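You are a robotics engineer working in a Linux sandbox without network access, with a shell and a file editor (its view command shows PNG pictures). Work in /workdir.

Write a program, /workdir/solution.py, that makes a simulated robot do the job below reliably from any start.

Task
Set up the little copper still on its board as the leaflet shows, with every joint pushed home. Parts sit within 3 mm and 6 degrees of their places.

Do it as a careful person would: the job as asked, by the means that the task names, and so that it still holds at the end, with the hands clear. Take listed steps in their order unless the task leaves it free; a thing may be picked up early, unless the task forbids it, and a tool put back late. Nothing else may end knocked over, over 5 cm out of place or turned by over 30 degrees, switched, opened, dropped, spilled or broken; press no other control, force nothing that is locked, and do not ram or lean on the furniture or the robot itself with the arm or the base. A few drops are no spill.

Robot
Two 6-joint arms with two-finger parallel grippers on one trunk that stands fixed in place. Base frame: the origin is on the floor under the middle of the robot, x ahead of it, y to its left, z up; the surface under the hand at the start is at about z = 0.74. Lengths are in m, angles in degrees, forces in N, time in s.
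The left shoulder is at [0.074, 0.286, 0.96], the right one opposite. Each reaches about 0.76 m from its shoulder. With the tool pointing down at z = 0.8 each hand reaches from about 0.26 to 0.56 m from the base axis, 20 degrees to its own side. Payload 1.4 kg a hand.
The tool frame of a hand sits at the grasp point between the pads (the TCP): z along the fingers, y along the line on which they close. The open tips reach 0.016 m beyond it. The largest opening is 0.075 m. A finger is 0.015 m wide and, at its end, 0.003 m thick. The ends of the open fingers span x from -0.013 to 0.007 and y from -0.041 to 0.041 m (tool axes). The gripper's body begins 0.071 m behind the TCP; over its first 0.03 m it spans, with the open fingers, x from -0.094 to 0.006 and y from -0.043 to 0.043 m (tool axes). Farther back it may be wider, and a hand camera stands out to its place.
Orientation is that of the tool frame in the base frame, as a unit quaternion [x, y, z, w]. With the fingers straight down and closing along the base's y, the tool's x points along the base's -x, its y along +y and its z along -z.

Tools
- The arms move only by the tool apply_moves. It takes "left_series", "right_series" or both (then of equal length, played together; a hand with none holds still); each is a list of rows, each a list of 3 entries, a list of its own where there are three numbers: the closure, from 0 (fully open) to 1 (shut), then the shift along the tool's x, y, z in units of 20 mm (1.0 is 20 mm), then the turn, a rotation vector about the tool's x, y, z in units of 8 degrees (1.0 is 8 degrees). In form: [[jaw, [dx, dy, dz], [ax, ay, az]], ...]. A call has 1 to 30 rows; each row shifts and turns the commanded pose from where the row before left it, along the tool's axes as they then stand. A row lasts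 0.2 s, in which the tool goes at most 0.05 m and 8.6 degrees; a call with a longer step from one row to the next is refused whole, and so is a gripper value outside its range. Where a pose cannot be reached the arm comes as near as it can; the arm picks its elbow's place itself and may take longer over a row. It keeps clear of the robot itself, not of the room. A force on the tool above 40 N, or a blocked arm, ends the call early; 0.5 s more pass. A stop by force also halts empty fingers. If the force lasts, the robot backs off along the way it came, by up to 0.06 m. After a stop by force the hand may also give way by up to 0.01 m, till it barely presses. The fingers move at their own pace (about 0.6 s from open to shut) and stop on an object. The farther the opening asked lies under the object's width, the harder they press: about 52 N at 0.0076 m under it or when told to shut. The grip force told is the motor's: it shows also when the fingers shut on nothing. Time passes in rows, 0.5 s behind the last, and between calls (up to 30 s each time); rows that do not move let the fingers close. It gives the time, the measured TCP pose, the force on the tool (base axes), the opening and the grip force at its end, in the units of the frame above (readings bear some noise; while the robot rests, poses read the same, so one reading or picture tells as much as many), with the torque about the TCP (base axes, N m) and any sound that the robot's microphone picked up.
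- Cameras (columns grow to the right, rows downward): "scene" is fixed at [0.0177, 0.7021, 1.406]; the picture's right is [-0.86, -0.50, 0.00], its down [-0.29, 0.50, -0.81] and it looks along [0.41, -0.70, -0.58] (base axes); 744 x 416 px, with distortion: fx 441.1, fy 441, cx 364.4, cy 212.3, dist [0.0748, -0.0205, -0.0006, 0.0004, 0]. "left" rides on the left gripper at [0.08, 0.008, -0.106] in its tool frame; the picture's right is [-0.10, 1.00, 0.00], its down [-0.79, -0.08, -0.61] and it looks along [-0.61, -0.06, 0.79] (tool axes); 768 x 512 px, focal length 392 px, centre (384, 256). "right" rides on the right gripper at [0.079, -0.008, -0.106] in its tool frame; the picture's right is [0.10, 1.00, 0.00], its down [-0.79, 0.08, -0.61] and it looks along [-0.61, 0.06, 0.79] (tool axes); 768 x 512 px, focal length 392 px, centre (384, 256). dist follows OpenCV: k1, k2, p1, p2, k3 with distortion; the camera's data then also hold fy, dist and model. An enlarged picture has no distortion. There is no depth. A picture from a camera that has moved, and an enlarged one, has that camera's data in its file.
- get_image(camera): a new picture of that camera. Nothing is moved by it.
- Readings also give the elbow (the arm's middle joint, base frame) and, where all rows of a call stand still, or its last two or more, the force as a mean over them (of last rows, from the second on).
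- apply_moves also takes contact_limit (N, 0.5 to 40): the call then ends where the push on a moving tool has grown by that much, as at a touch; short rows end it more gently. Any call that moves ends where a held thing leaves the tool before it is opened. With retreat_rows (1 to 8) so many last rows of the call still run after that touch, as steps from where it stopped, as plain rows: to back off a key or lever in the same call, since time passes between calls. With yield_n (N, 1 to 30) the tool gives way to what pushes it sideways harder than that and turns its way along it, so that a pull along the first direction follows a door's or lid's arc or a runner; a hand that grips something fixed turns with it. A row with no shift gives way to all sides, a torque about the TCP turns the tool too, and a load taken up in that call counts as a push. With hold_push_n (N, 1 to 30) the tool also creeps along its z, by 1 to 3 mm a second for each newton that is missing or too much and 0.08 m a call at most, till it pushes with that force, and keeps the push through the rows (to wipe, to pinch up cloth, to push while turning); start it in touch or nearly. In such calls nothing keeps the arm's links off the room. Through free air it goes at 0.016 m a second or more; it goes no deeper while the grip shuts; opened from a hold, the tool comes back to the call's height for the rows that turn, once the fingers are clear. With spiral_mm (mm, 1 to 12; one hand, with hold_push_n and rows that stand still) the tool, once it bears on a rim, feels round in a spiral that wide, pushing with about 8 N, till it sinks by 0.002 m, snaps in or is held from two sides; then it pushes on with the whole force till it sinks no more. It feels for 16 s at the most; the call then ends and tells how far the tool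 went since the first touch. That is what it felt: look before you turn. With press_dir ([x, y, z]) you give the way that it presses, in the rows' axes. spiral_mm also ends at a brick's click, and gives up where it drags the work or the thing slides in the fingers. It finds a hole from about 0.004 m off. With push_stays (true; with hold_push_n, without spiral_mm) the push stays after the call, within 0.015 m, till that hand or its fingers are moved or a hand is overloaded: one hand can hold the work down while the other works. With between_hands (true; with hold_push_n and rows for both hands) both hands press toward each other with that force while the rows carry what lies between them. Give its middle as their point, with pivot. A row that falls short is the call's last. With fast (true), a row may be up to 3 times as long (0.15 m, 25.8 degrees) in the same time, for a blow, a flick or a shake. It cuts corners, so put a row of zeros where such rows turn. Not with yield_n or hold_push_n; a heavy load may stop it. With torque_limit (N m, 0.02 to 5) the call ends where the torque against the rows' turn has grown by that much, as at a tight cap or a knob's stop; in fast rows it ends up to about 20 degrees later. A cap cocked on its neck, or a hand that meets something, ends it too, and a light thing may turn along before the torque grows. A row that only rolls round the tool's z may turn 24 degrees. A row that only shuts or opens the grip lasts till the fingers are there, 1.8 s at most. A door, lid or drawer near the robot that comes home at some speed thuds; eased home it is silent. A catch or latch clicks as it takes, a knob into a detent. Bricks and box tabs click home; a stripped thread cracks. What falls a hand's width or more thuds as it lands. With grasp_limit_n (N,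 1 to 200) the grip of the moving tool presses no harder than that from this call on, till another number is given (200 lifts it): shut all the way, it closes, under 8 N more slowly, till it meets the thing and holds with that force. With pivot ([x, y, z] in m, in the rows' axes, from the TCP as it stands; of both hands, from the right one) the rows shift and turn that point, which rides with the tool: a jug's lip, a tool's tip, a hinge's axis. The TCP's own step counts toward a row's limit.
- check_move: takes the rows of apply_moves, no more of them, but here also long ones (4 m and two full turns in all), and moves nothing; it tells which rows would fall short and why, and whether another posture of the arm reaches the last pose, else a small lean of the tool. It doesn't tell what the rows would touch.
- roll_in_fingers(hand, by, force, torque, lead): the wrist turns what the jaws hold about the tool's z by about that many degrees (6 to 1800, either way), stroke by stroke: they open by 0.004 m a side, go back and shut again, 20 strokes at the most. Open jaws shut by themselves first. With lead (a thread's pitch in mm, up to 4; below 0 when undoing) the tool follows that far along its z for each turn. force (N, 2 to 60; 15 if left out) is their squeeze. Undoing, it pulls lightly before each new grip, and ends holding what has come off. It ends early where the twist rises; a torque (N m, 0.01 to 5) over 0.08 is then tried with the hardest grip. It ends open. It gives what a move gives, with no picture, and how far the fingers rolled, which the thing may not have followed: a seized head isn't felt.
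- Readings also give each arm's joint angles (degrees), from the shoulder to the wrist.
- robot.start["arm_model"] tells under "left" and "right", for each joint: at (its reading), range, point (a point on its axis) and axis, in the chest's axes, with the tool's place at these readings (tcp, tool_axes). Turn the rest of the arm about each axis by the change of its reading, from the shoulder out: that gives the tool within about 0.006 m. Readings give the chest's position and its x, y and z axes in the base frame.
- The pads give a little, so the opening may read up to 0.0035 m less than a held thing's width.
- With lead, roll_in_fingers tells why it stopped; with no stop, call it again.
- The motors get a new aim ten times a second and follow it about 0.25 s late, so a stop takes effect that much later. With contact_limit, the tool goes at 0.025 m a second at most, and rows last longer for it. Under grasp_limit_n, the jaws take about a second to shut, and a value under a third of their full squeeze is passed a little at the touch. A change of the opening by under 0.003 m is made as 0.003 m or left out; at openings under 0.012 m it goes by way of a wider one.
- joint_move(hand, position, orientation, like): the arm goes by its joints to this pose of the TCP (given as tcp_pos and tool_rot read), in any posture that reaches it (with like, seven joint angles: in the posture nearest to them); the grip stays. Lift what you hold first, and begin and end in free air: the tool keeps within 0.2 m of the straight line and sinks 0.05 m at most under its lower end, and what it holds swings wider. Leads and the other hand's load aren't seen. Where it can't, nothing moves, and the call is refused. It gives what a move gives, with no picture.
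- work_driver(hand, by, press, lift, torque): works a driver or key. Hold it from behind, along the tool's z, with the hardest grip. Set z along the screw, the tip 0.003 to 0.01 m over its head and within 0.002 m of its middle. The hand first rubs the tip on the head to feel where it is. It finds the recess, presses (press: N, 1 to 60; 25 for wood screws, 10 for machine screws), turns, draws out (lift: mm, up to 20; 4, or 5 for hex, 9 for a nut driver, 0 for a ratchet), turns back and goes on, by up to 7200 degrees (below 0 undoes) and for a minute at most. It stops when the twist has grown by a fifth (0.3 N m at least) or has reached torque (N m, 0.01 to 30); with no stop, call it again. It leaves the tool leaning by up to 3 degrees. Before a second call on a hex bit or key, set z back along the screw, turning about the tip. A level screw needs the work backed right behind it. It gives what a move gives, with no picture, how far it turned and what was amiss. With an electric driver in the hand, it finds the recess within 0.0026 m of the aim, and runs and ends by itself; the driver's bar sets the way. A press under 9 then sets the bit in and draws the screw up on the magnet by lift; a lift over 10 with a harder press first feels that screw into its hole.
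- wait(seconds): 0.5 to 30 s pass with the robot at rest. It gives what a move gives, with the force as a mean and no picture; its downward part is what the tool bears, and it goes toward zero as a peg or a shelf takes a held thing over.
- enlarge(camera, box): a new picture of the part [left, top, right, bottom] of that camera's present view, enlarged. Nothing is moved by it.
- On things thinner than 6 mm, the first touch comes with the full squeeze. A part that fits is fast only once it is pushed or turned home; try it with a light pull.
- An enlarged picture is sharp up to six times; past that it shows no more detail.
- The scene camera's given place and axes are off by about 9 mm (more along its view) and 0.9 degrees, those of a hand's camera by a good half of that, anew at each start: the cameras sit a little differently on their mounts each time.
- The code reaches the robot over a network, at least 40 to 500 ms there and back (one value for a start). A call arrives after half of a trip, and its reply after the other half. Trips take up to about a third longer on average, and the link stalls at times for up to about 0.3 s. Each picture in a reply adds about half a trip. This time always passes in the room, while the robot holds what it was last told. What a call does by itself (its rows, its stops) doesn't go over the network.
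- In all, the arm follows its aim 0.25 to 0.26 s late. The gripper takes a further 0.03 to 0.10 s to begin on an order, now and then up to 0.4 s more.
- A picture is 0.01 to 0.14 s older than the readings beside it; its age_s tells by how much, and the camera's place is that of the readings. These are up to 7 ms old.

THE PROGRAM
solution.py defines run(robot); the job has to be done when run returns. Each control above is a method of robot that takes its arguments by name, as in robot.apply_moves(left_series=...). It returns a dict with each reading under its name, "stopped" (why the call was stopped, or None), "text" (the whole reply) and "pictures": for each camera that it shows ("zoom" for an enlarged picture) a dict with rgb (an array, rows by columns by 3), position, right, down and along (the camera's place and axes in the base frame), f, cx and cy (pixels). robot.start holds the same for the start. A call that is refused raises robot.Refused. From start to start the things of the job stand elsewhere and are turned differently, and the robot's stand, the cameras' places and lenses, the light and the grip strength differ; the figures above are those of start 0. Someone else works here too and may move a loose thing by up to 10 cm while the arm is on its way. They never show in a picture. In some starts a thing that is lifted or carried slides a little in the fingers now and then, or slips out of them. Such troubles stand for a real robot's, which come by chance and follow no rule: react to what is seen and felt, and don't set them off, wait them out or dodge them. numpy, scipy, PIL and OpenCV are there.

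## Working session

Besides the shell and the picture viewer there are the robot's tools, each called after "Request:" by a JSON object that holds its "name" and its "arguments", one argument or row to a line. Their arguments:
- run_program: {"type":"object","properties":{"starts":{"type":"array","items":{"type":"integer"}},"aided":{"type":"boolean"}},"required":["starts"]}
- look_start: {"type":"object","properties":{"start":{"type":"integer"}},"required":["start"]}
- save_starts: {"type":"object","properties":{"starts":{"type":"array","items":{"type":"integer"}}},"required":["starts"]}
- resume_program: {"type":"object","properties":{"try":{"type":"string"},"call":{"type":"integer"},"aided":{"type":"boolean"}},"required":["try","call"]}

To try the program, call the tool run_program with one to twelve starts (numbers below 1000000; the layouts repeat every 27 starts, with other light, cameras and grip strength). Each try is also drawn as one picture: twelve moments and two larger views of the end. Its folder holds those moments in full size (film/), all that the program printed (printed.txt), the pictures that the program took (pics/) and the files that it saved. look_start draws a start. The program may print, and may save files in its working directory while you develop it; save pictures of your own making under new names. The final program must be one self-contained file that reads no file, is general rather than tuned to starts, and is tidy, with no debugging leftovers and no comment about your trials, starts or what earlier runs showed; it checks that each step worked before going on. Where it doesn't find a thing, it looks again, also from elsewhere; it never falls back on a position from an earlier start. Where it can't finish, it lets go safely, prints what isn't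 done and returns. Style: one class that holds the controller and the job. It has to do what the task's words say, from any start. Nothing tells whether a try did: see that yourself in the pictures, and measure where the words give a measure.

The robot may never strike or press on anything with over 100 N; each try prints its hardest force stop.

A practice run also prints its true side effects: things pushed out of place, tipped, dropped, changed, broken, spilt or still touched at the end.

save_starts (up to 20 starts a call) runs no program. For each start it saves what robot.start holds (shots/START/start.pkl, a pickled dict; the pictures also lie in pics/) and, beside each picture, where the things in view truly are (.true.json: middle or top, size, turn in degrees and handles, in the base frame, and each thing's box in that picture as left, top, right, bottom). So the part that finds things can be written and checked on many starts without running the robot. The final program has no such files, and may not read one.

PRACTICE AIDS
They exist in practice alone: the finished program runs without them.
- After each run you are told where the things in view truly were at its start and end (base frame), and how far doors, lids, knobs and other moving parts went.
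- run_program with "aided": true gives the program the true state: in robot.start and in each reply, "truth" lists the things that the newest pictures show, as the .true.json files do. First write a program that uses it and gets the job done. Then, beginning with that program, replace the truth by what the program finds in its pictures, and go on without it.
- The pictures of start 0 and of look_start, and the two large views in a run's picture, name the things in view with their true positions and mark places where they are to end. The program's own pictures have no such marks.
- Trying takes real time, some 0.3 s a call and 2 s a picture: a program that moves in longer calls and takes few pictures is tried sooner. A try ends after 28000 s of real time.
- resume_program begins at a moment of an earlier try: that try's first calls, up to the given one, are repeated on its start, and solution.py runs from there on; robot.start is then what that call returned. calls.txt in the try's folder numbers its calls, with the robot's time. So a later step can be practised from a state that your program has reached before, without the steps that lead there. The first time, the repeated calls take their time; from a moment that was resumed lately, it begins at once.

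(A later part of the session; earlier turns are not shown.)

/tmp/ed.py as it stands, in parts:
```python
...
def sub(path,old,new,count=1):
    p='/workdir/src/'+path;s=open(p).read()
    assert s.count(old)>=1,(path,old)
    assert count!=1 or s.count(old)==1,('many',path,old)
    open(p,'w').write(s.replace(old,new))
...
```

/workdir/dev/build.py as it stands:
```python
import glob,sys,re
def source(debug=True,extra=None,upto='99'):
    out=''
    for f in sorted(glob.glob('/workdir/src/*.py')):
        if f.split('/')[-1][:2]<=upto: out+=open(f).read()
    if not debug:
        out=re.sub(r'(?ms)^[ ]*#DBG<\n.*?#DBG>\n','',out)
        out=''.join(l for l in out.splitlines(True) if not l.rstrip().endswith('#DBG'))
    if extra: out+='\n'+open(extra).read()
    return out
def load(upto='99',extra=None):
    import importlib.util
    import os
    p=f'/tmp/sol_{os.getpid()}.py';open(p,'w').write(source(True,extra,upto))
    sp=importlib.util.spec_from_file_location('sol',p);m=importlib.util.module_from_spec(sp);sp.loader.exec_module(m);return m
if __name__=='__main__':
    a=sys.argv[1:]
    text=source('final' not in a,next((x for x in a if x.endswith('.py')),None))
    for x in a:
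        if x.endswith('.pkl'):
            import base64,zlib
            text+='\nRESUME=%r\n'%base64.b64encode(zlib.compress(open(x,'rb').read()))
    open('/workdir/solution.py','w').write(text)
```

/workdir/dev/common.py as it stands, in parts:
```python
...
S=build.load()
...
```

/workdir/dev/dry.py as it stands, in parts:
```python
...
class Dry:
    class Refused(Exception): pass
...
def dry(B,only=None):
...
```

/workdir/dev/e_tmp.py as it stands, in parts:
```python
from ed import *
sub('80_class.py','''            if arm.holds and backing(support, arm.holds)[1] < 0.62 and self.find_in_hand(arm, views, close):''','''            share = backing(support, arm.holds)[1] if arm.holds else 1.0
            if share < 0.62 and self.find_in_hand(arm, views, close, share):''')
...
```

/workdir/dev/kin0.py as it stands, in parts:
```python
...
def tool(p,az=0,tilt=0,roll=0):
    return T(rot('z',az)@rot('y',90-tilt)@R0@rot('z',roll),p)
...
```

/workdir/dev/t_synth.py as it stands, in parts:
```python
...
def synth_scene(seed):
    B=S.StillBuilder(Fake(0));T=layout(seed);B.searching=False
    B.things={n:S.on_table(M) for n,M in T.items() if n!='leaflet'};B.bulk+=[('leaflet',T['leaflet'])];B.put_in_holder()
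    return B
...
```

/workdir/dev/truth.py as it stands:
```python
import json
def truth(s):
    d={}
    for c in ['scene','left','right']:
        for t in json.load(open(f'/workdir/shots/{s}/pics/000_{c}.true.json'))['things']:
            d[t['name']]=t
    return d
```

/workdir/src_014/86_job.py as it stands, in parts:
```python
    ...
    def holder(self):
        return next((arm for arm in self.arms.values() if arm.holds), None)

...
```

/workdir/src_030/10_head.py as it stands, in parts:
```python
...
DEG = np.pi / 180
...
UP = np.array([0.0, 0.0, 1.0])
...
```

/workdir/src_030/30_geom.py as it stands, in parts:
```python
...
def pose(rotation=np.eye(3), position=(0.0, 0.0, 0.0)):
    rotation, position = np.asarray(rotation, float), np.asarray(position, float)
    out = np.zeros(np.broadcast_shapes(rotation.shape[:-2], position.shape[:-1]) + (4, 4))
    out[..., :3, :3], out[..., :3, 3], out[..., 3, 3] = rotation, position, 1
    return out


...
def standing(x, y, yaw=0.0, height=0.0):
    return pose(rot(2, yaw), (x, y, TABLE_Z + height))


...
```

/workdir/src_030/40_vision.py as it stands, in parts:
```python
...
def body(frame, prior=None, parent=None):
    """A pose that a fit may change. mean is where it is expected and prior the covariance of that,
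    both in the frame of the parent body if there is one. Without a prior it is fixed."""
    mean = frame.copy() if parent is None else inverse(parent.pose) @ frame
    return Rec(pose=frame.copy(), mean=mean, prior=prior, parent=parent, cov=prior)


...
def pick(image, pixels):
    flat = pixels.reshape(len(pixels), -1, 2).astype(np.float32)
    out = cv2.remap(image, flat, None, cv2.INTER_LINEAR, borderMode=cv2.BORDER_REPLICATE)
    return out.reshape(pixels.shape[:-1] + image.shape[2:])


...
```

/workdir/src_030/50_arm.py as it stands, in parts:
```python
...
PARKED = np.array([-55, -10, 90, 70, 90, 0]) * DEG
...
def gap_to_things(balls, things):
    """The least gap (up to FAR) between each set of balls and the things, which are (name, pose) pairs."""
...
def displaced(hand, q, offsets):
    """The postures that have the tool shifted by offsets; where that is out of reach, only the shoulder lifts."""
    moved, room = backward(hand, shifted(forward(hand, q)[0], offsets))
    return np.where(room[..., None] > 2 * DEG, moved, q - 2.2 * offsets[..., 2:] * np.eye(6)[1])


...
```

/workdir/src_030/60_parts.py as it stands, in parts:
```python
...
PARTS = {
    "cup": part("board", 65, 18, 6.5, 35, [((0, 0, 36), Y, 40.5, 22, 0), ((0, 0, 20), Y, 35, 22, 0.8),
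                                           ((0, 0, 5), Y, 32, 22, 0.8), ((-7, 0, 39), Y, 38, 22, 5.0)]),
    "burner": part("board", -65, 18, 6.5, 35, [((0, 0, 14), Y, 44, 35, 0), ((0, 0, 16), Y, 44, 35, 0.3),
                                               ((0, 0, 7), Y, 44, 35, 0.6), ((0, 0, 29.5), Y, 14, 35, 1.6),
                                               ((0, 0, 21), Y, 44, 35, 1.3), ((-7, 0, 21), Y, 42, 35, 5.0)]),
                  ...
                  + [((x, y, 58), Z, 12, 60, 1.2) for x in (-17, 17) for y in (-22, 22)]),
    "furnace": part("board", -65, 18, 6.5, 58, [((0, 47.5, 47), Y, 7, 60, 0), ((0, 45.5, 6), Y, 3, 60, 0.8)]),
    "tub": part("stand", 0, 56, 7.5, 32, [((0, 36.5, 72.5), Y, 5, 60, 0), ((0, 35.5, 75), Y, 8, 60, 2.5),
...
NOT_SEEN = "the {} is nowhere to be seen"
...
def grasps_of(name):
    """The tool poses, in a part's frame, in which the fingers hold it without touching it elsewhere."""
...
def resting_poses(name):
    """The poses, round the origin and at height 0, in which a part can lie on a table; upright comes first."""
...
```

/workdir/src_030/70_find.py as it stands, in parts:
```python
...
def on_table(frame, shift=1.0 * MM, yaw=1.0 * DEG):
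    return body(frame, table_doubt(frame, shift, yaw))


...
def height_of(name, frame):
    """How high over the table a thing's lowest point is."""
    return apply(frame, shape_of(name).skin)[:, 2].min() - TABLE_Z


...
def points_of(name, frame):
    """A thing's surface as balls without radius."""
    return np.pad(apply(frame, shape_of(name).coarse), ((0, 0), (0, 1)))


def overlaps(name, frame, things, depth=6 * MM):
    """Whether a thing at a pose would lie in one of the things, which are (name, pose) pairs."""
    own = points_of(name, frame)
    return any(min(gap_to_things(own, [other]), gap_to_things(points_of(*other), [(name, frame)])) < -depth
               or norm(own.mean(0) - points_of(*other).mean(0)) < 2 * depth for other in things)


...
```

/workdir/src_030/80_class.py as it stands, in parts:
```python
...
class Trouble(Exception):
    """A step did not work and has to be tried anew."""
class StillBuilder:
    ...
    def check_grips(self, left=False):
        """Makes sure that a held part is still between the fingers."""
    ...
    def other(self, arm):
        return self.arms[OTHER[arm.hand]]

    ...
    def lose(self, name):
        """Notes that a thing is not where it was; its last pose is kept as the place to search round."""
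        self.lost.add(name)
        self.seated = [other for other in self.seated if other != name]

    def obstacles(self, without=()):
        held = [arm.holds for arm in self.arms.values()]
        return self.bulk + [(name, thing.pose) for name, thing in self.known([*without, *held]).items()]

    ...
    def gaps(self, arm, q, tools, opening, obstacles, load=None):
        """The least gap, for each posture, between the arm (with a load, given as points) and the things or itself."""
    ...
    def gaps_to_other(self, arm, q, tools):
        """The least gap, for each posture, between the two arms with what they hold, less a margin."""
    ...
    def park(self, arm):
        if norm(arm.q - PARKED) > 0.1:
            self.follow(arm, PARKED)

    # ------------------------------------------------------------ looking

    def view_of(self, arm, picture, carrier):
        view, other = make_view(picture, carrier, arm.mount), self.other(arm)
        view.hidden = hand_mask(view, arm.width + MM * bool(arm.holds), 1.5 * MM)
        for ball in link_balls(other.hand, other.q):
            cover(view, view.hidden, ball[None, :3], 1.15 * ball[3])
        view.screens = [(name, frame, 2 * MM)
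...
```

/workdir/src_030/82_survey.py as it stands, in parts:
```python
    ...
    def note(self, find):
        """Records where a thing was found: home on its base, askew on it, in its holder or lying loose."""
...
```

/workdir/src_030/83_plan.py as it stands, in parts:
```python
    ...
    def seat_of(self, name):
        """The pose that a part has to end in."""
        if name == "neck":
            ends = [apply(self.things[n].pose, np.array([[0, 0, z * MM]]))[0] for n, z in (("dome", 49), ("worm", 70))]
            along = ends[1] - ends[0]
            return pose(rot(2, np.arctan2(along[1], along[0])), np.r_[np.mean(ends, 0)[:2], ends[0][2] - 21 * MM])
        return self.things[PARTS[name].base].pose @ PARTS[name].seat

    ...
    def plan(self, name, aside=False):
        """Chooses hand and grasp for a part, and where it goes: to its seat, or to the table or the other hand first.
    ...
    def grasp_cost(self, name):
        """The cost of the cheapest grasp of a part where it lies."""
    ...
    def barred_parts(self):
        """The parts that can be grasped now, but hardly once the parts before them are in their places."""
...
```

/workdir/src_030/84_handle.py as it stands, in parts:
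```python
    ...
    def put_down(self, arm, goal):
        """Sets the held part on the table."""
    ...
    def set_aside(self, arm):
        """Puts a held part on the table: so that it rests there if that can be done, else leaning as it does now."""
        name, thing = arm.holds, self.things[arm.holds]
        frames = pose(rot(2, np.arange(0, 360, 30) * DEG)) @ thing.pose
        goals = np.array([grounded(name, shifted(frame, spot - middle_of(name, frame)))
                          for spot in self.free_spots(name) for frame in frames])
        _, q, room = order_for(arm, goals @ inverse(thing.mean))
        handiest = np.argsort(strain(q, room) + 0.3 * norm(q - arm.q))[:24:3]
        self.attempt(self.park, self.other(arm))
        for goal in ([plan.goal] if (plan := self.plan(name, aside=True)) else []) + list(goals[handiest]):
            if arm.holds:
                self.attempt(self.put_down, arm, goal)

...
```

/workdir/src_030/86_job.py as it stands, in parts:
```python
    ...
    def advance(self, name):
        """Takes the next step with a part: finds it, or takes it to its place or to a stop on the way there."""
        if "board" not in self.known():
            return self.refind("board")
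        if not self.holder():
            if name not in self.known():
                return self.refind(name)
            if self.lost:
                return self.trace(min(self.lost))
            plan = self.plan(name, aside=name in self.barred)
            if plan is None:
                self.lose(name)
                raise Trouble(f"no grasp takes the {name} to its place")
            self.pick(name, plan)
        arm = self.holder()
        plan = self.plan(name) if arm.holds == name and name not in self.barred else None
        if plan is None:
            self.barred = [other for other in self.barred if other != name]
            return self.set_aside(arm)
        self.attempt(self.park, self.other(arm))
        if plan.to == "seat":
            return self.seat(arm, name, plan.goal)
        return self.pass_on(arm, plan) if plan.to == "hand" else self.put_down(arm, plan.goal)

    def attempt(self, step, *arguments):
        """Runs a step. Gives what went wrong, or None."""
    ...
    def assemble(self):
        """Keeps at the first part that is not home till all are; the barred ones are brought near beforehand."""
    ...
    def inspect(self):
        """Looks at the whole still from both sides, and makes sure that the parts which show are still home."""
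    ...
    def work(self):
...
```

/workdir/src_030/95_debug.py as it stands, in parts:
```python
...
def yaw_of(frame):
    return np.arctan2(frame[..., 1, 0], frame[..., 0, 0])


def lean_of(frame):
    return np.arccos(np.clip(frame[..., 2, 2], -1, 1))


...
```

```bash
sleep 575; cat /tmp/syn_a.txt /tmp/syn_b.txt | sed -E 's/prm[0-9]+s;? ?//g' | grep -vE "^[0-9]+ ok [0-9]+s *$" | cut -c1-330; wc -l /tmp/syn_?.txt
```

```text
2 ok 86s ther r3.9; 
3 ok 63s neck rH7.2; neck rH6.6; 
4 ok 49s siev lT2.9; siev lT2.8
6 ok 58s stan rT6.0; stan rT5.4; 
9 ok 62s neck rH8.4; neck rH7.2; prm!7s
10 ok 59s neck rH9.2; neck rH9.0; prm!8s
11 ok 61s neck rH9.4; neck rH8.9; prm!10s; neck l4.1; 
12 ok 73s stan rT5.3; stan rT4.9; tub l3.4; neck rH8.6; neck rH7.7; 
13 ok 75s neck rH8.9; neck rH7.5; prm!7s; 
14 ok 64s neck lH8.6; neck lH7.0
16 ok 59s neck rH8.8; neck rH8.4
18 ok 73s neck l5.3; prm!10s
21 ok 73s stan r3.9; neck rH7.0; neck rH6.6; prm!5s; 
23 ok 69s neck rH8.9; neck rH7.8; 
27 ok 85s neck rH6.9; neck rH6.8; 
29 ok 56s neck rH8.9; neck rH8.8; 
30 ok 45s tub r3.5
33 ok 93s neck rH8.9; neck rH7.5; prm!12s
34 ok 68s neck rH7.7; neck rH6.7; 
35 ok 43s stan r3.0
37 ok 76s neck rH8.4; neck rH6.7; prm!11s; 
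43 ok 80s tub r3.6; neck rH6.6; neck rH6.0; prm!10s
51 ok 75s neck r6.1; neck r6.1; ther r3.8; 
52 ok 74s stan rT4.9; stan rT4.0; 
53 ok 54s neck r5.9; neck r4.9
54 ok 41s ther r3.8
58 ok 69s prm!5s; neck rH9.4; neck rH7.6; prm!9s
59 ok 53s ther r3.3
62 ok 42s tub r3.5; 
63 ok 52s prm!7s; <advance no free way for the left hand>
64 ok 81s neck lH8.2; neck lH6.9; prm!15s; 
65 ok 188s neck rH8.3; neck rH8.3; prm!8s; <park no free way for the right hand>; prm!7s; <advance no free way for the right hand>; neck l5.0; prm!7s; <park no free way for the right hand>; prm!7s; <advance no free way for the right hand>; prm!8s; <park no free way for the right hand>; neck l7.0; prm!6s; <park no free way for th
67 ok 64s neck rH9.6; neck rH8.3; 
69 ok 81s neck rH7.8; neck rH6.7; prm!7s; 
70 ok 64s neck rH9.1; neck rH7.7; 
71 ok 81s stan rT2.6; stan rT2.6; neck rH7.3; neck rH7.1
74 ok 58s burn l3.9; neck lH9.2; neck lH6.9
75 ok 64s neck rH7.6; neck rH6.4; 
79 ok 39s tub r3.6; 
81 ok 80s prm!5s; neck l3.1; 
82 ok 61s neck r7.7
83 ok 59s neck r8.0; neck r4.7; 
89 ok 61s neck rH8.6; neck rH8.1
91 ok 56s neck rH9.0; neck rH7.8
94 ok 55s prm!6s; neck r8.0; neck r4.7
96 ok 44s tub r3.6
  46 /tmp/syn_a.txt
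  47 /tmp/syn_b.txt
  93 total
```

```bash
sleep 200; cd /workdir/dev; cat /tmp/syn_a.txt /tmp/syn_b.txt | grep -c " ok "; grep FAIL /tmp/syn_?.txt; cat > t_s65.py <<'EOF'
from t_synth import *
S.D.quiet=True
B=synth_scene(int(sys.argv[1]))
print({n:np.round(t.pose[:2,3],2).tolist() for n,t in B.things.items() if n in('board','pipe holder')},S.yaw_of(B.things['board'].pose)/S.DEG)
old=S.StillBuilder.follow
def follow(self,arm,goal):
    try: old(self,arm,goal)
    except S.Trouble:
        print('no way',arm.hand,'q',arm.q/S.DEG,'->',goal/S.DEG,'tool',arm.tool.pose[:3,3],'other',self.other(arm).q/S.DEG,self.other(arm).tool.pose[:3,3],self.other(arm).holds,'gaps',self.gaps_to_other(arm,arm.q[None],arm.tool.pose[None]),self.gaps(arm,arm.q[None],arm.tool.pose[None],arm.width,self.obstacles()),flush=True)
        if not os.path.exists('/tmp/noway%s.pkl'%sys.argv[1]):
            import copy;pickle.dump(({k:v for k,v in vars(self).items() if k not in('robot','next_part')},arm.hand,goal),open('/tmp/noway%s.pkl'%sys.argv[1],'wb'))
        raise
S.StillBuilder.follow=follow
print(dry(B))
EOF
rm -f /tmp/noway*; export OMP_NUM_THREADS=1 OPENBLAS_NUM_THREADS=1; (timeout 350 python3 t_s65.py 63 w > /tmp/o63 2>&1 &); timeout 350 python3 t_s65.py 65 w | cut -c1-1500; cat /tmp/o63
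```

```text
100
{'board': [0.33, -0.18], 'pipe holder': [0.38, -0.46]} 35.52229297903482
no way right q [ 66.65  54.04  84.7   -6.24 137.61 -67.59] -> [-55. -10.  90.  70.  90.   0.] tool [0.41 0.14 0.85] other [ 34.29  52.65  66.02  59.14 115.71 -21.39] [0.47 0.12 0.84] neck gaps [-0.01] [0.03]
no way right q [ 66.65  54.04  84.7   -6.24 137.61 -67.59] -> [-24.15 -32.33 123.46  71.97  42.44 -83.24] tool [0.41 0.14 0.85] other [48.11 31.16 79.14 34.19 69.93 89.91] [ 0.34 -0.16  0.98] neck gaps [0.03] [0.03]
no way right q [ 67.59  51.19  88.23  -6.22 138.3  -66.63] -> [-55. -10.  90.  70.  90.   0.] tool [0.4  0.13 0.86] other [48.11 31.16 79.14 34.19 69.93 89.91] [ 0.34 -0.16  0.98] neck gaps [0.04] [0.03]
no way right q [ 67.59  51.19  88.23  -6.22 138.3  -66.63] -> [-12.8  -38.59 121.27  58.89  66.24 -35.13] tool [0.4  0.13 0.86] other [48.11 31.16 79.14 34.19 69.93 89.91] [ 0.34 -0.16  0.98] neck gaps [0.04] [0.03]
no way right q [ 67.59  51.19  88.23  -6.22 138.3  -66.63] -> [-55. -10.  90.  70.  90.   0.] tool [0.4  0.13 0.86] other [48.11 31.16 79.14 34.19 69.93 89.91] [ 0.34 -0.16  0.98] neck gaps [0.04] [0.03]
no way right q [ 67.59  51.19  88.23  -6.22 138.3  -66.63] -> [-55. -10.  90.  70.  90.   0.] tool [0.4  0.13 0.86] other [48.11 31.16 79.14 34.19 69.93 89.91] [ 0.34 -0.16  0.98] neck gaps [0.04] [0.03]
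no way right q [ 67.59  51.19  88.23  -6.22 138.3  -66.63] -> [-29.67 -32.48 117.71  69.44  54.67 -50.37] tool [0.4  0.13 0.86] other [48.11 31.16 79.14 34.19 69.93 89.91] [ 0.34 -0.16  0.98] neck gaps [0.04] [0.03]
no way right q [ 67.59  51.19  88.23  -6.22 138.3  -66.63] -> [-55. -10.  90.  70.  90.   0.] tool [0.4  0.13 0.86] other [48.11 31.16 79.14 34.19 69.93 89.91] [ 0.34 -0.16  0.98] neck gaps [0.04] [0.03]
no way right q [ 67.59  51.19  88.23  -6.22 138.3  -66.63] -> [-55. -10.  90.  70.  90.   0.] tool [0.4  0.13 0.86] other [48.11 31.16 79.14 34.19 69.93 89.91] [ 0.34 -0.16  0.98] neck gaps [0.04] [0.03]
no way left q [48.11 31.16 79.14 34.19 69.93 89.91] -> [20.32 35.09 92.58 50.01 75.65 31.35] tool [ 0.34 -0.16  0.98] other [ 67.59  51.19  88.23  -6.22 138.3  -66.63] [0.4  0.13 0.86] None gaps [0.04] [0.03]
no way right q [ 67.59  51.19  88.23  -6.22 138.3  -66.63] -> [-55. -10.  90.  70.  90.   0.] tool [0.4  0.13 0.86] other [48.11 31.16 79.14 34.19 69.93 89.91] [ 0.34 -0.16  0.98] neck gaps [0.04] [0.03]
no way left q [48.11 31.16 79.14 34.19 69.93 89.91] -> [  8.75  21.06 122.99  16.65  78.72  63.  ] tool [ 0.34 -0.16  0.98] other [ 67.59  51.19  88.23  -6.22 138.3  -66.63] [0.4  0.13 0.86] None gaps [0.04] [0.03]
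no way right q [ 67.59  51.19  88.23  -6.22 138.3  -66.63] -> [-55. -10.  90.  70.  90.   0.] tool [0.4  0.13 0.86] other [48.11 31.16 79.14 34.19 69.93 89.91] [ 0.34 -0.16  0.98] neck gaps [0.04] [0.03]
no way right q [ 67.59  51.19  88.23  -6.22 138.3  -66.63] -> [-55. -10.  90.  70.  90.   0.] tool [0.4  0.13 0.86] other [48.11 31.16 79.14 34.19 69.93 89.91] [ 0.34 -0.16  0.98] neck gaps [0.04] [0.03]
ok 221s neck rH8.3; neck rH8.3; prm!8s; <park no free way for the right hand>; prm!7s; <advance no free way for the right hand>; neck l5.0; prm!8s; <park no free way for the right hand>; prm!8s; <advance no free way for the right hand>; prm!8s; <park no free way for the right hand>; neck l7.0; prm!7s; <park no free way for the right hand>; prm!7s; <advance no free way for the right hand>; prm!8s; <park no free way for the right hand>; neck lH7.7; prm!8s; <park no free way for the right hand>; <advance no free way for the left hand>; neck lH7.7; prm!8s; <park no free way for the right hand>; <advance no free way for the left hand>; prm!8s; <park no free way for the right hand>; neck lH7.7; prm!8s; <park no free way for the right hand>; prm7s
{'board': [0.34, 0.1], 'pipe holder': [0.35, -0.28]} -16.78481751802068
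no way left q [-55. -10.  90.  70.  90.   0.] -> [ 99.38 -17.56 138.61  47.27 139.56  47.79] tool [0.22 0.54 1.09] other [62.23 38.12 53.19 68.7  89.66 -0.93] [0.28 0.12 0.98] dome gaps [0.17] [0.03]
ok 81s prm!8s; <advance no free way for the left hand>
```

```bash
cd /workdir/dev; grep -n "self.park" ../src/*.py | cut -c1-150; python3 - <<'EOF'
from ed import *
sub('80_class.py', '''            self.follow(arm, PARKED)
''', '''            self.follow(arm, PARKED)

    def make_room(self, arm):
        """Parks the other hand; while that is hemmed in, this one swings out toward its own side."""
        for swing_by in (12, 25, 40):
            if not self.attempt(self.park, self.other(arm)):
                break
            self.attempt(self.follow, arm, displaced(arm.hand, arm.q - swing_by * DEG * np.eye(6)[0], 0.04 * UP))
''')
sub('86_job.py', '''        self.attempt(self.park, self.other(arm))
        if plan.to''', '''        self.make_room(arm)
        if plan.to''')
sub('84_handle.py', '''        self.attempt(self.park, self.other(arm))
''', '''        self.make_room(arm)
''')
EOF
export OMP_NUM_THREADS=1 OPENBLAS_NUM_THREADS=1; timeout 350 python3 t_s65.py 65 w | cut -c1-1500
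```

```text
../src/82_survey.py:52:            self.park(self.other(arm))
../src/82_survey.py:154:        self.park(self.other(arm))
../src/84_handle.py:74:        self.park(self.other(arm))
../src/84_handle.py:184:        self.attempt(self.park, self.other(arm))
../src/86_job.py:33:        self.attempt(self.park, self.other(arm))
../src/86_job.py:53:                self.attempt(self.park, arm)
../src/86_job.py:103:            self.attempt(self.park, arm)
{'board': [0.33, -0.18], 'pipe holder': [0.38, -0.46]} 35.52229297903482
no way right q [ 66.65  54.04  84.7   -6.24 137.61 -67.59] -> [-55. -10.  90.  70.  90.   0.] tool [0.41 0.14 0.85] other [ 34.29  52.65  66.02  59.14 115.71 -21.39] [0.47 0.12 0.84] neck gaps [-0.01] [0.03]
ok 95s neck rH8.3; neck rH8.3; prm!8s; <park no free way for the right hand>
```

```bash
cd /workdir/dev; python3 - <<'EOF'
from ed import *
sub('86_job.py', '''        arm = self.holder()
        plan = self.plan(name) if''', '''        self.make_room(arm := self.holder())
        if not arm.holds:
            raise Trouble(f"the {name} slipped out of the {arm.hand} hand")
        plan = self.plan(name) if''')
sub('86_job.py', '''        self.make_room(arm)
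        if plan.to''', '''        if plan.to''')
EOF
cat > t_fuzz.py <<'EOF'
from t_synth import *
import traceback,io,contextlib
class Rough(Dry):
    def __init__(s,B,r,p): super().__init__(B);s.r=r;s.p=p
    def apply_moves(s,**a):
        if s.r.random()<0.15*s.p: raise s.Refused('refused')
        stop=s.r.random()<0.4*s.p
        if stop: a={k:v[:max(1,s.r.integers(len(v)+1))] if k.endswith('series') else v for k,v in a.items()}
        for h in list(s.holding):
            if s.holding[h] and s.r.random()<s.p: s.holding[h]=0;s.width[h]=0.0 if s.B.arms[h].jaw==1 else s.width[h]
        r=super().apply_moves(**a)
        return dict(r,stopped='force') if stop else r
class Fuzzed(DryBuilder):
    def look(self,arms,focus=None):
        self.check_grips();r=self.robot.r
        if r.random()<self.robot.p:
            n=r.choice(list(self.things))
            if self.things[n].parent is None: self.lose(str(n))
        return [],{}
    def refind(self,name):
        r=self.robot.r
        if r.random()<0.1: raise S.Trouble(S.NOT_SEEN.format(name))
        old=self.things.get(name) or S.body(S.standing(0.4,0))
        if name not in S.PARTS or (name in self.things and old.parent is None and abs(S.height_of(name,old.pose))<0.003):
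            return self.note(S.Rec(name=name,pose=old.pose))
        for _ in range(500):
            rests=S.resting_poses(name);rest=rests[0 if r.random()<0.5 else r.integers(len(rests))]
            M=S.standing(*(old.pose[:2,3]+r.normal(0,0.07,2)),r.uniform(0,6.3))@rest
            if M[0,3]>0.2 and not S.overlaps(name,M,self.obstacles([name]),0.005): break
        self.note(S.Rec(name=name,pose=M))
    def open_and_leave(self,arm): self.robot.holding.pop(arm.hand,0);S.StillBuilder.open_and_leave(self,arm)
    def build(self): self.barred=self.barred_parts();self.assemble();self.inspect()
S.D.quiet=True
for s in range(int(sys.argv[1]),int(sys.argv[2])):
    B=synth_scene(s);B.__class__=Fuzzed;r=np.random.default_rng(s);B.robot=Rough(B,r,r.choice([0.01,0.02,0.04]));lines=[];t=time.time()
    S.log=lambda *a:lines.append(' '.join(str(x) for x in a[1:])) if str(a[0])=='TROUBLE' else None
    S.dbg_plan=lambda *a:None
    out=io.StringIO()
    try:
        with contextlib.redirect_stdout(out): B.work()
    except Exception: out.write('CRASH '+traceback.format_exc()[-900:])
    print(s,B.robot.p,'%.0fs'%(time.time()-t),len(lines),'troubles;',out.getvalue().strip(),'|',lines[-3:] if 'set up.' not in out.getvalue() else '',flush=True)
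EOF
export OMP_NUM_THREADS=1 OPENBLAS_NUM_THREADS=1
(timeout 2300 python3 t_fuzz.py 0 50 w > /tmp/fz_a.txt 2>&1 &) ; (timeout 2300 python3 t_fuzz.py 50 100 > /tmp/fz_b.txt 2>&1 &) ; sleep 560; cat /tmp/fz_a.txt /tmp/fz_b.txt | cut -c1-400
```

```text
0 0.04 232s 14 troubles; Not done: dome, neck, thermometer not in place (no grasp takes the dome to its place). | ['advance no grasp takes the dome to its place', 'advance no grasp takes the dome to its place', 'build no grasp takes the dome to its place']
1 0.02 90s 3 troubles; The still is set up. | 
2 0.04 110s 4 troubles; The still is set up. | 
3 0.04 49s 13 troubles; Not done: boiler, worm, sieve, dome, neck, thermometer not in place (the boiler is nowhere to be seen). | ['advance no grasp takes the boiler to its place', 'advance the boiler is nowhere to be seen', 'build the boiler is nowhere to be seen']
4 0.04 29s 9 troubles; Not done: boiler, worm, sieve, dome, neck, thermometer not in place (no grasp takes the boiler to its place). | ['advance no grasp takes the boiler to its place', 'advance no grasp takes the boiler to its place', 'build no grasp takes the boiler to its place']
50 0.04 320s 10 troubles; Not done: sieve, dome, neck, thermometer not in place (no grasp takes the sieve to its place). | ['advance no grasp takes the sieve to its place', 'advance no grasp takes the sieve to its place', 'build no grasp takes the sieve to its place']
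51 0.02 81s 1 troubles; The still is set up. | 
52 0.04 62s 2 troubles; The still is set up. | 
```

```bash
cd /workdir; for f in runs/0[12]*_start*/log.txt runs/030*/log.txt; do awk -v f=$(basename $(dirname $f)) '/TROUBLE.*slipped out/{p=$6;want=1} want&&/REFOUND/{ if ($4==p) {match($0,/lean [0-9]+/); print f,p,substr($0,RSTART,RLENGTH); want=0}} END{if(want)print f,p,"never refound"}' $f; done | awk '{print $2,$3,$4,"("$1")"}' | sort | uniq | column -c 200; ls -d runs/0[0-3]*_start* | wc -l
```

```text
125bash: column: command not found
```

```bash
sleep 500; cat /tmp/fz_a.txt /tmp/fz_b.txt | cut -c1-200
```

```text
0 0.04 232s 14 troubles; Not done: dome, neck, thermometer not in place (no grasp takes the dome to its place). | ['advance no grasp takes the dome to its place', 'advance no grasp takes the dome to i
1 0.02 90s 3 troubles; The still is set up. | 
2 0.04 110s 4 troubles; The still is set up. | 
3 0.04 49s 13 troubles; Not done: boiler, worm, sieve, dome, neck, thermometer not in place (the boiler is nowhere to be seen). | ['advance no grasp takes the boiler to its place', 'advance the boiler
4 0.04 29s 9 troubles; Not done: boiler, worm, sieve, dome, neck, thermometer not in place (no grasp takes the boiler to its place). | ['advance no grasp takes the boiler to its place', 'advance no gr
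5 0.04 130s 16 troubles; The still is set up. | 
6 0.02 68s 1 troubles; The still is set up. | 
7 0.04 88s 5 troubles; The still is set up. | 
8 0.04 82s 3 troubles; The still is set up. | 
9 0.02 129s 3 troubles; The still is set up. | 
50 0.04 320s 10 troubles; Not done: sieve, dome, neck, thermometer not in place (no grasp takes the sieve to its place). | ['advance no grasp takes the sieve to its place', 'advance no grasp takes the
51 0.02 81s 1 troubles; The still is set up. | 
52 0.04 62s 2 troubles; The still is set up. | 
53 0.04 151s 13 troubles; The still is set up. | 
54 0.01 36s 0 troubles; The still is set up. | 
55 0.04 57s 3 troubles; The still is set up. | 
56 0.02 36s 1 troubles; The still is set up. | 
57 0.01 42s 0 troubles; The still is set up. | 
58 0.02 72s 1 troubles; The still is set up. | 
59 0.04 109s 10 troubles; The still is set up. | 
60 0.01 48s 1 troubles; The still is set up. | 
61 0.02 53s 6 troubles; The still is set up. | 
```

```bash
cd /workdir; for f in runs/0[12]*_start*/log.txt runs/030*/log.txt; do awk -v f=$(basename $(dirname $f)) '/TROUBLE.*slipped out/{p=$6;want=1} want&&/REFOUND/{ if ($4==p) {match($0,/lean [0-9]+/); print f,p,substr($0,RSTART,RLENGTH); want=0}} END{if(want)print f,p,"never refound"}' $f; done | awk '{print $2,$4,"("$1")"}' | sed 's/_start/s/' | sort | uniq | tr '\n' ';'; echo; cd dev; python3 - <<'EOF'
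from common import *
for n in S.PARTS: print(n,[round(S.lean_of(r)/S.DEG) for r in S.resting_poses(n)],len(S.grasps_of(n)))
EOF
```

```text
boiler 0 (019s4);burner 0 (014s17);burner 0 (019s5);burner 0 (021s31);burner 0 (021s32);burner 0 (027s26);cup 85 (027s20);cup 86 (019s14);cup refound (017s6);dome 0 (027s25);dome 0 (030s2034);dome 123 (014s17);dome 123 (021s31);furnace 0 (019s14);furnace 0 (020s46);furnace 0 (021s31);furnace 98 (014s7);neck 89 (021s30);stand 90 (015s16);tub 0 (017s19);
cup [0, 84, 180] 1347
burner [0, 90, 140, 180] 1830
stand [0, 180, 90, 90] 2378
furnace [0, 85, 180] 148
tub [0, 88, 180] 173
boiler [0, 74, 125, 180] 101
worm [0, 90, 180] 481
sieve [0, 121, 180] 772
dome [0, 122, 180] 423
neck [90, 90] 5314
thermometer [0, 47, 90, 180] 793
```

```bash
cd /workdir/dev; cat > t_rests.py <<'EOF'
from t_synth import *
S.D.quiet=True
def case(name,k,seed):
    B=synth_scene(seed);r=np.random.default_rng(seed*7+k)
    for n in S.PARTS:
        if n==name: break
        B.things[n]=S.body(B.seat_of(n),S.SEAT_DOUBT,B.things[S.PARTS[n].base]);B.seated.append(n)
    a,b=B.things[name].pose[:2,3],B.seat_of(name)[:2,3]
    while True:
        M=S.standing(*(a+(b-a)*r.uniform()+r.normal(0,0.04,2)),r.uniform(0,6.3))@S.resting_poses(name)[k]
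        if M[0,3]>0.2 and S.gap_to_things(S.points_of(name,M),B.obstacles([name]))>0.003: break
    B.things[name]=S.on_table(M);B.next_part=lambda:None if name in B.seated else name
    return B
if __name__=='__main__':
  S.TRIES=7
  for name in sys.argv[1].split(','):
    for k,rest in enumerate(S.resting_poses(name)):
        out=[]
        for seed in range(8):
            B=case(name,k,seed);B.barred_parts=lambda:[];res=dry(B)
            out.append(('F' if res.startswith('FAIL') else '.')+''.join(__import__('re').findall(r' [lr]([TH])\d',res))[::2])
        print(name,round(S.lean_of(rest)/S.DEG),' '.join(out),flush=True)
EOF
sleep 570; cat /tmp/fz_?.txt | grep -c .; grep -h -A12 CRASH /tmp/fz_?.txt | cut -c1-200
```

```text
37
```

```bash
sleep 570; cat /tmp/fz_?.txt | grep -c .; grep -h -A12 CRASH /tmp/fz_?.txt | cut -c1-200; grep -h "Not done" /tmp/fz_?.txt | sed -E 's/Not done.*in place \(/(/' | cut -c1-230; pgrep -f t_fuzz
```

```text
43
0 0.04 232s 14 troubles; (no grasp takes the dome to its place). | ['advance no grasp takes the dome to its place', 'advance no grasp takes the dome to its place', 'build no grasp takes the dome to its place']
3 0.04 49s 13 troubles; (the boiler is nowhere to be seen). | ['advance no grasp takes the boiler to its place', 'advance the boiler is nowhere to be seen', 'build the boiler is nowhere to be seen']
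4 0.04 29s 9 troubles; (no grasp takes the boiler to its place). | ['advance no grasp takes the boiler to its place', 'advance no grasp takes the boiler to its place', 'build no grasp takes the boiler to its place']
15 0.04 41s 10 troubles; (no grasp takes the boiler to its place). | ['advance no grasp takes the boiler to its place', 'advance no grasp takes the boiler to its place', 'build no grasp takes the boiler to its place']
22 0.04 250s 10 troubles; (no grasp takes the worm to its place). | ['advance no grasp takes the worm to its place', 'advance no grasp takes the worm to its place', 'build no grasp takes the worm to its place']
50 0.04 320s 10 troubles; (no grasp takes the sieve to its place). | ['advance no grasp takes the sieve to its place', 'advance no grasp takes the sieve to its place', 'build no grasp takes the sieve to its place']
69 0.01 402s 11 troubles; (no grasp takes the sieve to its place). | ['advance no grasp takes the sieve to its place', 'advance no grasp takes the sieve to its place', 'build no grasp takes the sieve to its place']
1085
1087
1088
1089
```

```bash
pkill -f t_fuzz; cd /workdir/dev; export OMP_NUM_THREADS=1 OPENBLAS_NUM_THREADS=1
(timeout 4000 python3 t_rests.py boiler,dome,sieve,cup,stand > /tmp/rs_a.txt 2>&1 &) ; (timeout 4000 python3 t_rests.py furnace,tub,worm,burner,thermometer,neck > /tmp/rs_b.txt 2>&1 &) ; sleep 575; cat /tmp/rs_?.txt
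```

```text
boiler 0 . . . . . . . .
boiler 74 . . . . . . . .
boiler 125 .T .T .T . . F .T F
boiler 180 F F F F F F F F
dome 0 . . . . . . . .
dome 122 . . .H . . .H .T .
furnace 0 . . . . . . . .
furnace 85 . . .H . . F . .
furnace 180 .H .H .H .H .H .H .H .H
tub 0 . . . . . . . .
tub 88 F . . . . .H . .
```

```bash
sleep 575; sleep 1
```

```text
(no output)
```

```bash
sleep 575; sleep 1
```

```text
(no output)
```

```bash
sleep 575; cat /tmp/rs_?.txt
```

```text
boiler 0 . . . . . . . .
boiler 74 . . . . . . . .
boiler 125 .T .T .T . . F .T F
boiler 180 F F F F F F F F
dome 0 . . . . . . . .
dome 122 . . .H . . .H .T .
dome 180 .T .T .H .H .H .H .T .T
sieve 0 . . . . .T . . .
sieve 121 .H . .H . . .H .H .
sieve 180 .H .H .H .H .H .H .T .H
cup 0 . . . . . . . .
cup 84 . . .T . . . . .T
cup 180 .H .H .H .H .H .H .H .H
stand 0 . . . . . . . .
stand 180 .H .HH .HH .T FHHHH .H FHHHH .HH
stand 90 . .TT . . . . .H .
stand 90 . .H .H . .H .H .H .HH
furnace 0 . . . . . . . .
furnace 85 . . .H . . F . .
furnace 180 .H .H .H .H .H .H .H .H
tub 0 . . . . . . . .
tub 88 F . . . . .H . .
tub 180 .H .H .H .H .H .H .H .H
worm 0 . . . . . . . .
worm 90 .T . . .T . . . .
worm 180 .T .T .H .T .H .T .H .H
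burner 0 . . . . . . . .
burner 90 . .T . . . . . .
burner 140 .T .H .T .T .T .T .T .T
burner 180 .T .H .H .T .T .H .T .T
thermometer 0 . . . . . . . .
thermometer 47 . . . . . . . .
thermometer 90 . .T . . . . .T .
thermometer 180 .T .T .T .T .T .H .H .H
neck 90 .H .H .H .H F .H .H .H
```

```bash
cd /workdir/dev; sleep 60; tail -1 /tmp/rs_b.txt; pkill -f t_rests; cat > t_r2.py <<'EOF'
from t_rests import *
for name,k,seed in [('boiler',2,5),('boiler',2,7),('furnace',1,5),('tub',1,0),('neck',0,4)]:
    B=case(name,k,seed);M=B.things[name].pose
    near={n:round(S.gap_to_things(S.points_of(name,M),[(n,f)])*1000) for n,f in B.obstacles([name])};near={n:g for n,g in near.items() if g<30}
    print(name,M[:2,3],'axis',M[:3,2],near,'grasp cost',B.grasp_cost(name),end=' ')
    all_=B.things
    for n in near:
        if n in all_:
            B.things={m:t for m,t in all_.items() if m!=n};print('without',n,round(float(B.grasp_cost(name)),1),end=' ')
    B.things={m:t for m,t in all_.items() if m in(name,)};print('alone',B.grasp_cost(name),flush=True)
EOF
timeout 500 python3 t_r2.py
```

```text
neck 90 .H . .H .H .H . .H .H
boiler [0.65 0.08] axis [ 0.25  0.78 -0.57] {} grasp cost inf alone inf
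boiler [0.49 0.04] axis [ 0.71  0.4  -0.57] {'board': 16} grasp cost inf without board inf alone inf
furnace [0.38 0.32] axis [ 0.82 -0.56  0.09] {} grasp cost inf alone 6.882131
tub [0.67 0.02] axis [-0.52  0.85  0.03] {'board': 14} grasp cost inf without board inf alone 3.2040446
neck [ 0.6  -0.26] axis [0.9  0.44 0.  ] {'pipe holder': 3} grasp cost inf without pipe holder inf alone inf
```

```bash
cd /workdir/dev; python3 - <<'EOF'
from ed import *
sub('60_parts.py', '''[((0, 47.5, 47), Y, 7, 60, 0), ((0, 45.5, 6), Y, 3, 60, 0.8)]),''', '''[((0, 47.5, 47), Y, 7, 60, 0), ((0, 45.5, 6), Y, 3, 60, 0.8),
                                                ((0, 46.5, 26), Z, 52, 60, 2.0)]),''')
EOF
export OMP_NUM_THREADS=1 OPENBLAS_NUM_THREADS=1; timeout 550 python3 t_rests.py furnace
```

```text
furnace 0 . . . . . . . .
furnace 85 . .H .H . . .H . .
furnace 180 .H .H .H .H .H .H .H .H
```

```bash
cd /workdir/dev; sed -i 's/((0, 46.5, 26), Z, 52, 60, 2.0)/((0, 46.5, 26), Z, 52, 60, 4.0)/' ../src/60_parts.py; cat x_recover.py; sed -n 1,141p ../src/95_debug.py | grep -n "def \|RESUME" ; grep -n "=====" ../runs/030_start2029/log.txt
```

```text
_res=dbg_resume
def dbg_resume(B):
    r=_res(B)
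    B.recover(False)
    return r
8:def yaw_of(frame):
12:def lean_of(frame):
16:def log(*a):
24:def dbg_call(B, control, arguments, reply):
39:def dbg_draw(view, things, scale=1.0):
52:def dbg_tile(ims, cols, out):
60:def dbg_truth(B, name):
72:def dbg_look(B, arms, views, things, support):
87:def dbg_plan(B, name, best):
93:def dbg_way(B, arm, planner, q):
99:def dbg_examined(B, views, find):
106:def dbg_survey(B, views):
112:def dbg_height(B, name, goal):
117:def dbg_save(B, name):
123:def dbg_resume(B):
124:    if "RESUME" not in globals():
127:    state, D.truth, D.calls, D.looks = pickle.loads(zlib.decompress(base64.b64decode(RESUME)))
132:def dbg_run(B):
14:[50 92s] ===== cup (resume at call 50)
62:[116 202s] ===== burner (resume at call 116)
100:[176 284s] ===== stand (resume at call 176)
138:[235 360s] ===== furnace (resume at call 235)
181:[306 452s] ===== tub (resume at call 306)
224:[371 540s] ===== boiler (resume at call 371)
262:[436 624s] ===== worm (resume at call 436)
300:[490 703s] ===== sieve (resume at call 490)
343:[555 786s] ===== dome (resume at call 555)
387:[620 877s] ===== neck (resume at call 620)
430:[686 974s] ===== thermometer (resume at call 686)
```

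```bash
cd /workdir/dev; cat > x_lying.py <<'EOF'
_res=dbg_resume
def dbg_resume(B):
    r=_res(B)
    name='furnace';old=B.stops_for
    B.stops_for=lambda n,g:[s for s in old(n,g) if abs(s.frames[0][2,2])<0.5]
    B.pick(name,B.plan(name,aside=True));plan=B.plan(name,aside=True);B.put_down(plan.arm,plan.goal)
    del B.stops_for
    B.lose(name)
    first=B.first_place
    def first_place(n):
        grasps,own,start=first(n)
        if not B.holder() and abs(B.things[n].pose[2,2])<0.5:
            bad=np.array([g.width<0.05 for g in grasps]);start.costs[:,:,bad]=np.inf;start.least[:,bad]=np.inf;start.checked[:,:,bad]=True
        return grasps,own,start
    B.first_place=first_place
    B.next_part=lambda:None if name in B.seated else name
    B.inspect=lambda:None
    return r
EOF
cd ..; python3 dev/build.py dev/x_lying.py runs/030_start2029/state_furnace.pkl
```

```text
(no output)
```

Request:
{"name": "resume_program", "arguments": {
  "try": "030_start2029",
  "call": 235,
  "aided": true
}}

```text
start 2029: the program ran to its end; ended at 405 s after 21 calls; force stops 0; side effects: none; picture: runs/033_start2029/film.png
truly, at the start (base frame, m): still board middle [0.417, -0.097, 0.754], turned 95.0 degrees; spirit burner middle [0.552, -0.015, 0.758], turned 89.0 degrees; iron furnace middle [0.478, 0.136, 0.766], turned -73.0 degrees; copper boiler middle [0.474, 0.293, 0.778], turned 70.0 degrees; herb sieve middle [0.403, 0.448, 0.756], turned -143.0 degrees; copper dome middle [0.333, 0.236, 0.77], turned -33.0 degrees; tasting cup middle [0.509, -0.297, 0.761], turned -126.0 degrees; tub stand middle [0.633, -0.308, 0.772], turned -19.0 degrees; cooling tub middle [0.459, -0.573, 0.778], turned 141.0 degrees; copper worm middle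 [0.349, -0.28, 0.781], turned -165.0 degrees; swan neck middle [0.513, -0.412, 0.782], turned -168.0 degrees; thermometer middle [0.276, -0.44, 0.752], turned 66.0 degrees; thermometer holder middle [0.38, -0.475, 0.749], turned -90.0 degrees; pipe holder middle [0.514, -0.412, 0.759], turned -168.0 degrees
truly, at the end (base frame, m): still board middle [0.417, -0.097, 0.754], turned 95.0 degrees; iron furnace middle [0.329, 0.364, 0.788], turned 3.0 degrees; copper boiler middle [0.474, 0.293, 0.778], turned 70.0 degrees; herb sieve middle [0.403, 0.448, 0.756], turned -143.0 degrees; copper dome middle [0.333, 0.236, 0.77], turned -33.0 degrees; tasting cup middle [0.412, -0.032, 0.779], turned -85.0 degrees; tub stand middle [0.411, -0.031, 0.79], turned 95.0 degrees; cooling tub middle [0.459, -0.573, 0.778], turned 141.0 degrees; copper worm middle [0.349, -0.28, 0.781], turned -165.0 degrees; swan neck middle [0.513, -0.412, 0.782], turned -168.0 degrees; thermometer middle [0.276, -0.44, 0.752], turned 66.0 degrees; thermometer holder middle [0.38, -0.475, 0.749], turned -90.0 degrees
   if dbg_resume(self): return self.assemble(), self.inspect()  #DBG
                                ~~~~~~~~~~~~~^^
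  File "solution.py", line 2529, in assemble
    dbg_save(self, name)  #DBG
    ~~~~~~~~^^^^^^^^^^^^
  File "solution.py", line 2702, in dbg_save
    pickle.dump(({k: v for k, v in vars(B).items() if k != "robot"}, D.truth, D.calls, D.looks), open("state_%s.pkl" % name, "wb"))
    ~~~~~~~~~~~^^^^^^^^^^^^^^^^^^^^^^^^^^^^^^^^^^^^^^^^^^^^^^^^^^^^^^^^^^^^^^^^^^^^^^^^^^^^^^^^^^^^^^^^^^^^^^^^^^^^^^^^^^^^^^^^^^^^
AttributeError: Can't get local object 'dbg_resume.<locals>.first_place'
```

```bash
cd /workdir; echo "def dbg_save(B,name): pass" >> dev/x_lying.py; python3 dev/build.py dev/x_lying.py runs/030_start2029/state_furnace.pkl
```

```text
(no output)
```

Request:
{"name": "resume_program", "arguments": {
  "try": "030_start2029",
  "call": 235,
  "aided": true
}}

```text
start 2029: the program ran to its end; ended at 613 s after 146 calls; force stops 0; side effects: none; picture: runs/034_start2029/film.png
truly, at the start (base frame, m): still board middle [0.417, -0.097, 0.754], turned 95.0 degrees; spirit burner middle [0.552, -0.015, 0.758], turned 89.0 degrees; iron furnace middle [0.478, 0.136, 0.766], turned -73.0 degrees; copper boiler middle [0.474, 0.293, 0.778], turned 70.0 degrees; herb sieve middle [0.403, 0.448, 0.756], turned -143.0 degrees; copper dome middle [0.333, 0.236, 0.77], turned -33.0 degrees; tasting cup middle [0.509, -0.297, 0.761], turned -126.0 degrees; tub stand middle [0.633, -0.308, 0.772], turned -19.0 degrees; cooling tub middle [0.459, -0.573, 0.778], turned 141.0 degrees; copper worm middle [0.349, -0.28, 0.781], turned -165.0 degrees; swan neck middle [0.513, -0.412, 0.782], turned -168.0 degrees; thermometer middle [0.276, -0.44, 0.752], turned 66.0 degrees; thermometer holder middle [0.38, -0.475, 0.749], turned -90.0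 degrees; pipe holder middle [0.514, -0.412, 0.759], turned -168.0 degrees
truly, at the end (base frame, m): still board middle [0.417, -0.097, 0.754], turned 95.0 degrees; spirit burner middle [0.422, -0.161, 0.775], turned 85.0 degrees; iron furnace middle [0.422, -0.161, 0.784], turned -136.0 degrees; copper boiler middle [0.474, 0.293, 0.778], turned 70.0 degrees; herb sieve middle [0.403, 0.448, 0.756], turned -143.0 degrees; copper dome middle [0.333, 0.236, 0.77], turned -33.0 degrees; tasting cup middle [0.412, -0.032, 0.779], turned -85.0 degrees; tub stand middle [0.411, -0.031, 0.79], turned 95.0 degrees; cooling tub middle [0.459, -0.573, 0.778], turned 141.0 degrees; copper worm middle [0.349, -0.28, 0.781], turned -165.0 degrees; swan neck middle [0.513, -0.412, 0.782], turned -168.0 degrees; thermometer middle [0.276, -0.44, 0.752], turned 66.0 degrees; thermometer holder middle [0.38, -0.475, 0.749], turned -90.0 degrees
Not done: tub, boiler, worm, sieve, dome, neck, thermometer not in place.
```

```bash
cd /workdir; grep -E "plan |TROUBLE|REFOUND|gripped|released|on the pads" runs/034_start2029/log.txt | sed -E 's/ +/ /g' | cut -c1-230
```

```text
[235 0s] plan furnace left table cost 4.90 grasp [ 0. 47.5 47. ] w 7 pad [-6. 0. -0.] tilt 30 q [ 16. 33. 111. 5. 91. 2.] -> [-46. 55. 102. 68. 55. 29.] goal [0.34 0.33 0.79] lean 85
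[250 388s] gripped furnace width 6.9 of 7.0 [ 0.57 -1.38 -0.49 -3.07 -1.89 1.07]
[252 390s] on the pads [-6. 0. -0.] -> [-5.76 0.72 -0.81]
[252 390s] plan furnace left table cost 4.72 grasp [ 0. 47.5 47. ] w 7 pad [-5.76 0.72 -0.81] tilt 29 q [ 16. 29. 109. 12. 92. 2.] -> [-46. 55. 102. 67. 55. 29.] goal [0.34 0.33 0.79] lean 85
[283 446s] REFOUND furnace [343.69 335.73 787.87] lean 85 TRUE(283) furnace rel [463.88 35.71] z [-25. 121.] tilt 85 yaw 5.0 est [465.53 37.28] lean 85.0
[304 480s] REFOUND sieve [409.94 446.85 739.98] lean 0 TRUE(304) sieve rel [544.15 -33.55] z [ 0. 32.] tilt 0 yaw -143.0 est [546.4 -36.98] lean 0.0
[304 480s] plan furnace left hand cost 8.62 grasp [ 0. 46.5 26. ] w 52 pad [-6. 0. 0.] tilt 21 q [-11. -1. 142. 16. 91. -13.] -> [ 56. 48. 109. -70. 100. -105.] goal [ 0.48 -0.19 0.92] lean 14
[313 500s] gripped furnace width 51.7 of 52.0 [-0.28 -0.18 -0.12 1.54 2.2 1.59]
[315 502s] on the pads [-6. 0. 0.] -> [-6.53 0.04 -0.28]
[315 502s] plan furnace left hand cost 8.54 grasp [ 0. 46.5 26. ] w 52 pad [-6.53 0.04 -0.28] tilt 20 q [-11. -6. 138. 26. 91. -13.] -> [ 36. 18. 148. -33. 38. -94.] goal [ 0.27 -0.03 0.81] lean 42
[330 537s] gripped furnace width 7.2 of 7.0 [ -0.07 0.64 -0.2 13.27 -10.19 13.05]
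[335 548s] plan furnace right seat cost 0.55 grasp [ 0. 47.5 47. ] w 7 pad [-3.36 -0.35 6.3 ] tilt 21 q [ 26. 23. 116. 47. 70. 58.] -> [ 13. 23. 118. 18. 89. -1.] goal [ 0.41 -0.17 0.76] lean 0
[379 601s] released off [-0.8 -0.01 -0.26] [ 0.01 0.13 -3.48] TRUE(379) furnace rel [-64.19 0.6 ] z [18. 70.] tilt 0 yaw -136.0 est [-64.98 0.74] lean 0.1
```

```bash
cd /workdir; python3 dev/build.py; rm -rf src_035; cp -r src src_035; python3 dev/lint.py | tail -3
```

```text
unread attrs {None}
dbg []
2552 lines; >130: 0 >120: 0 max 120
```

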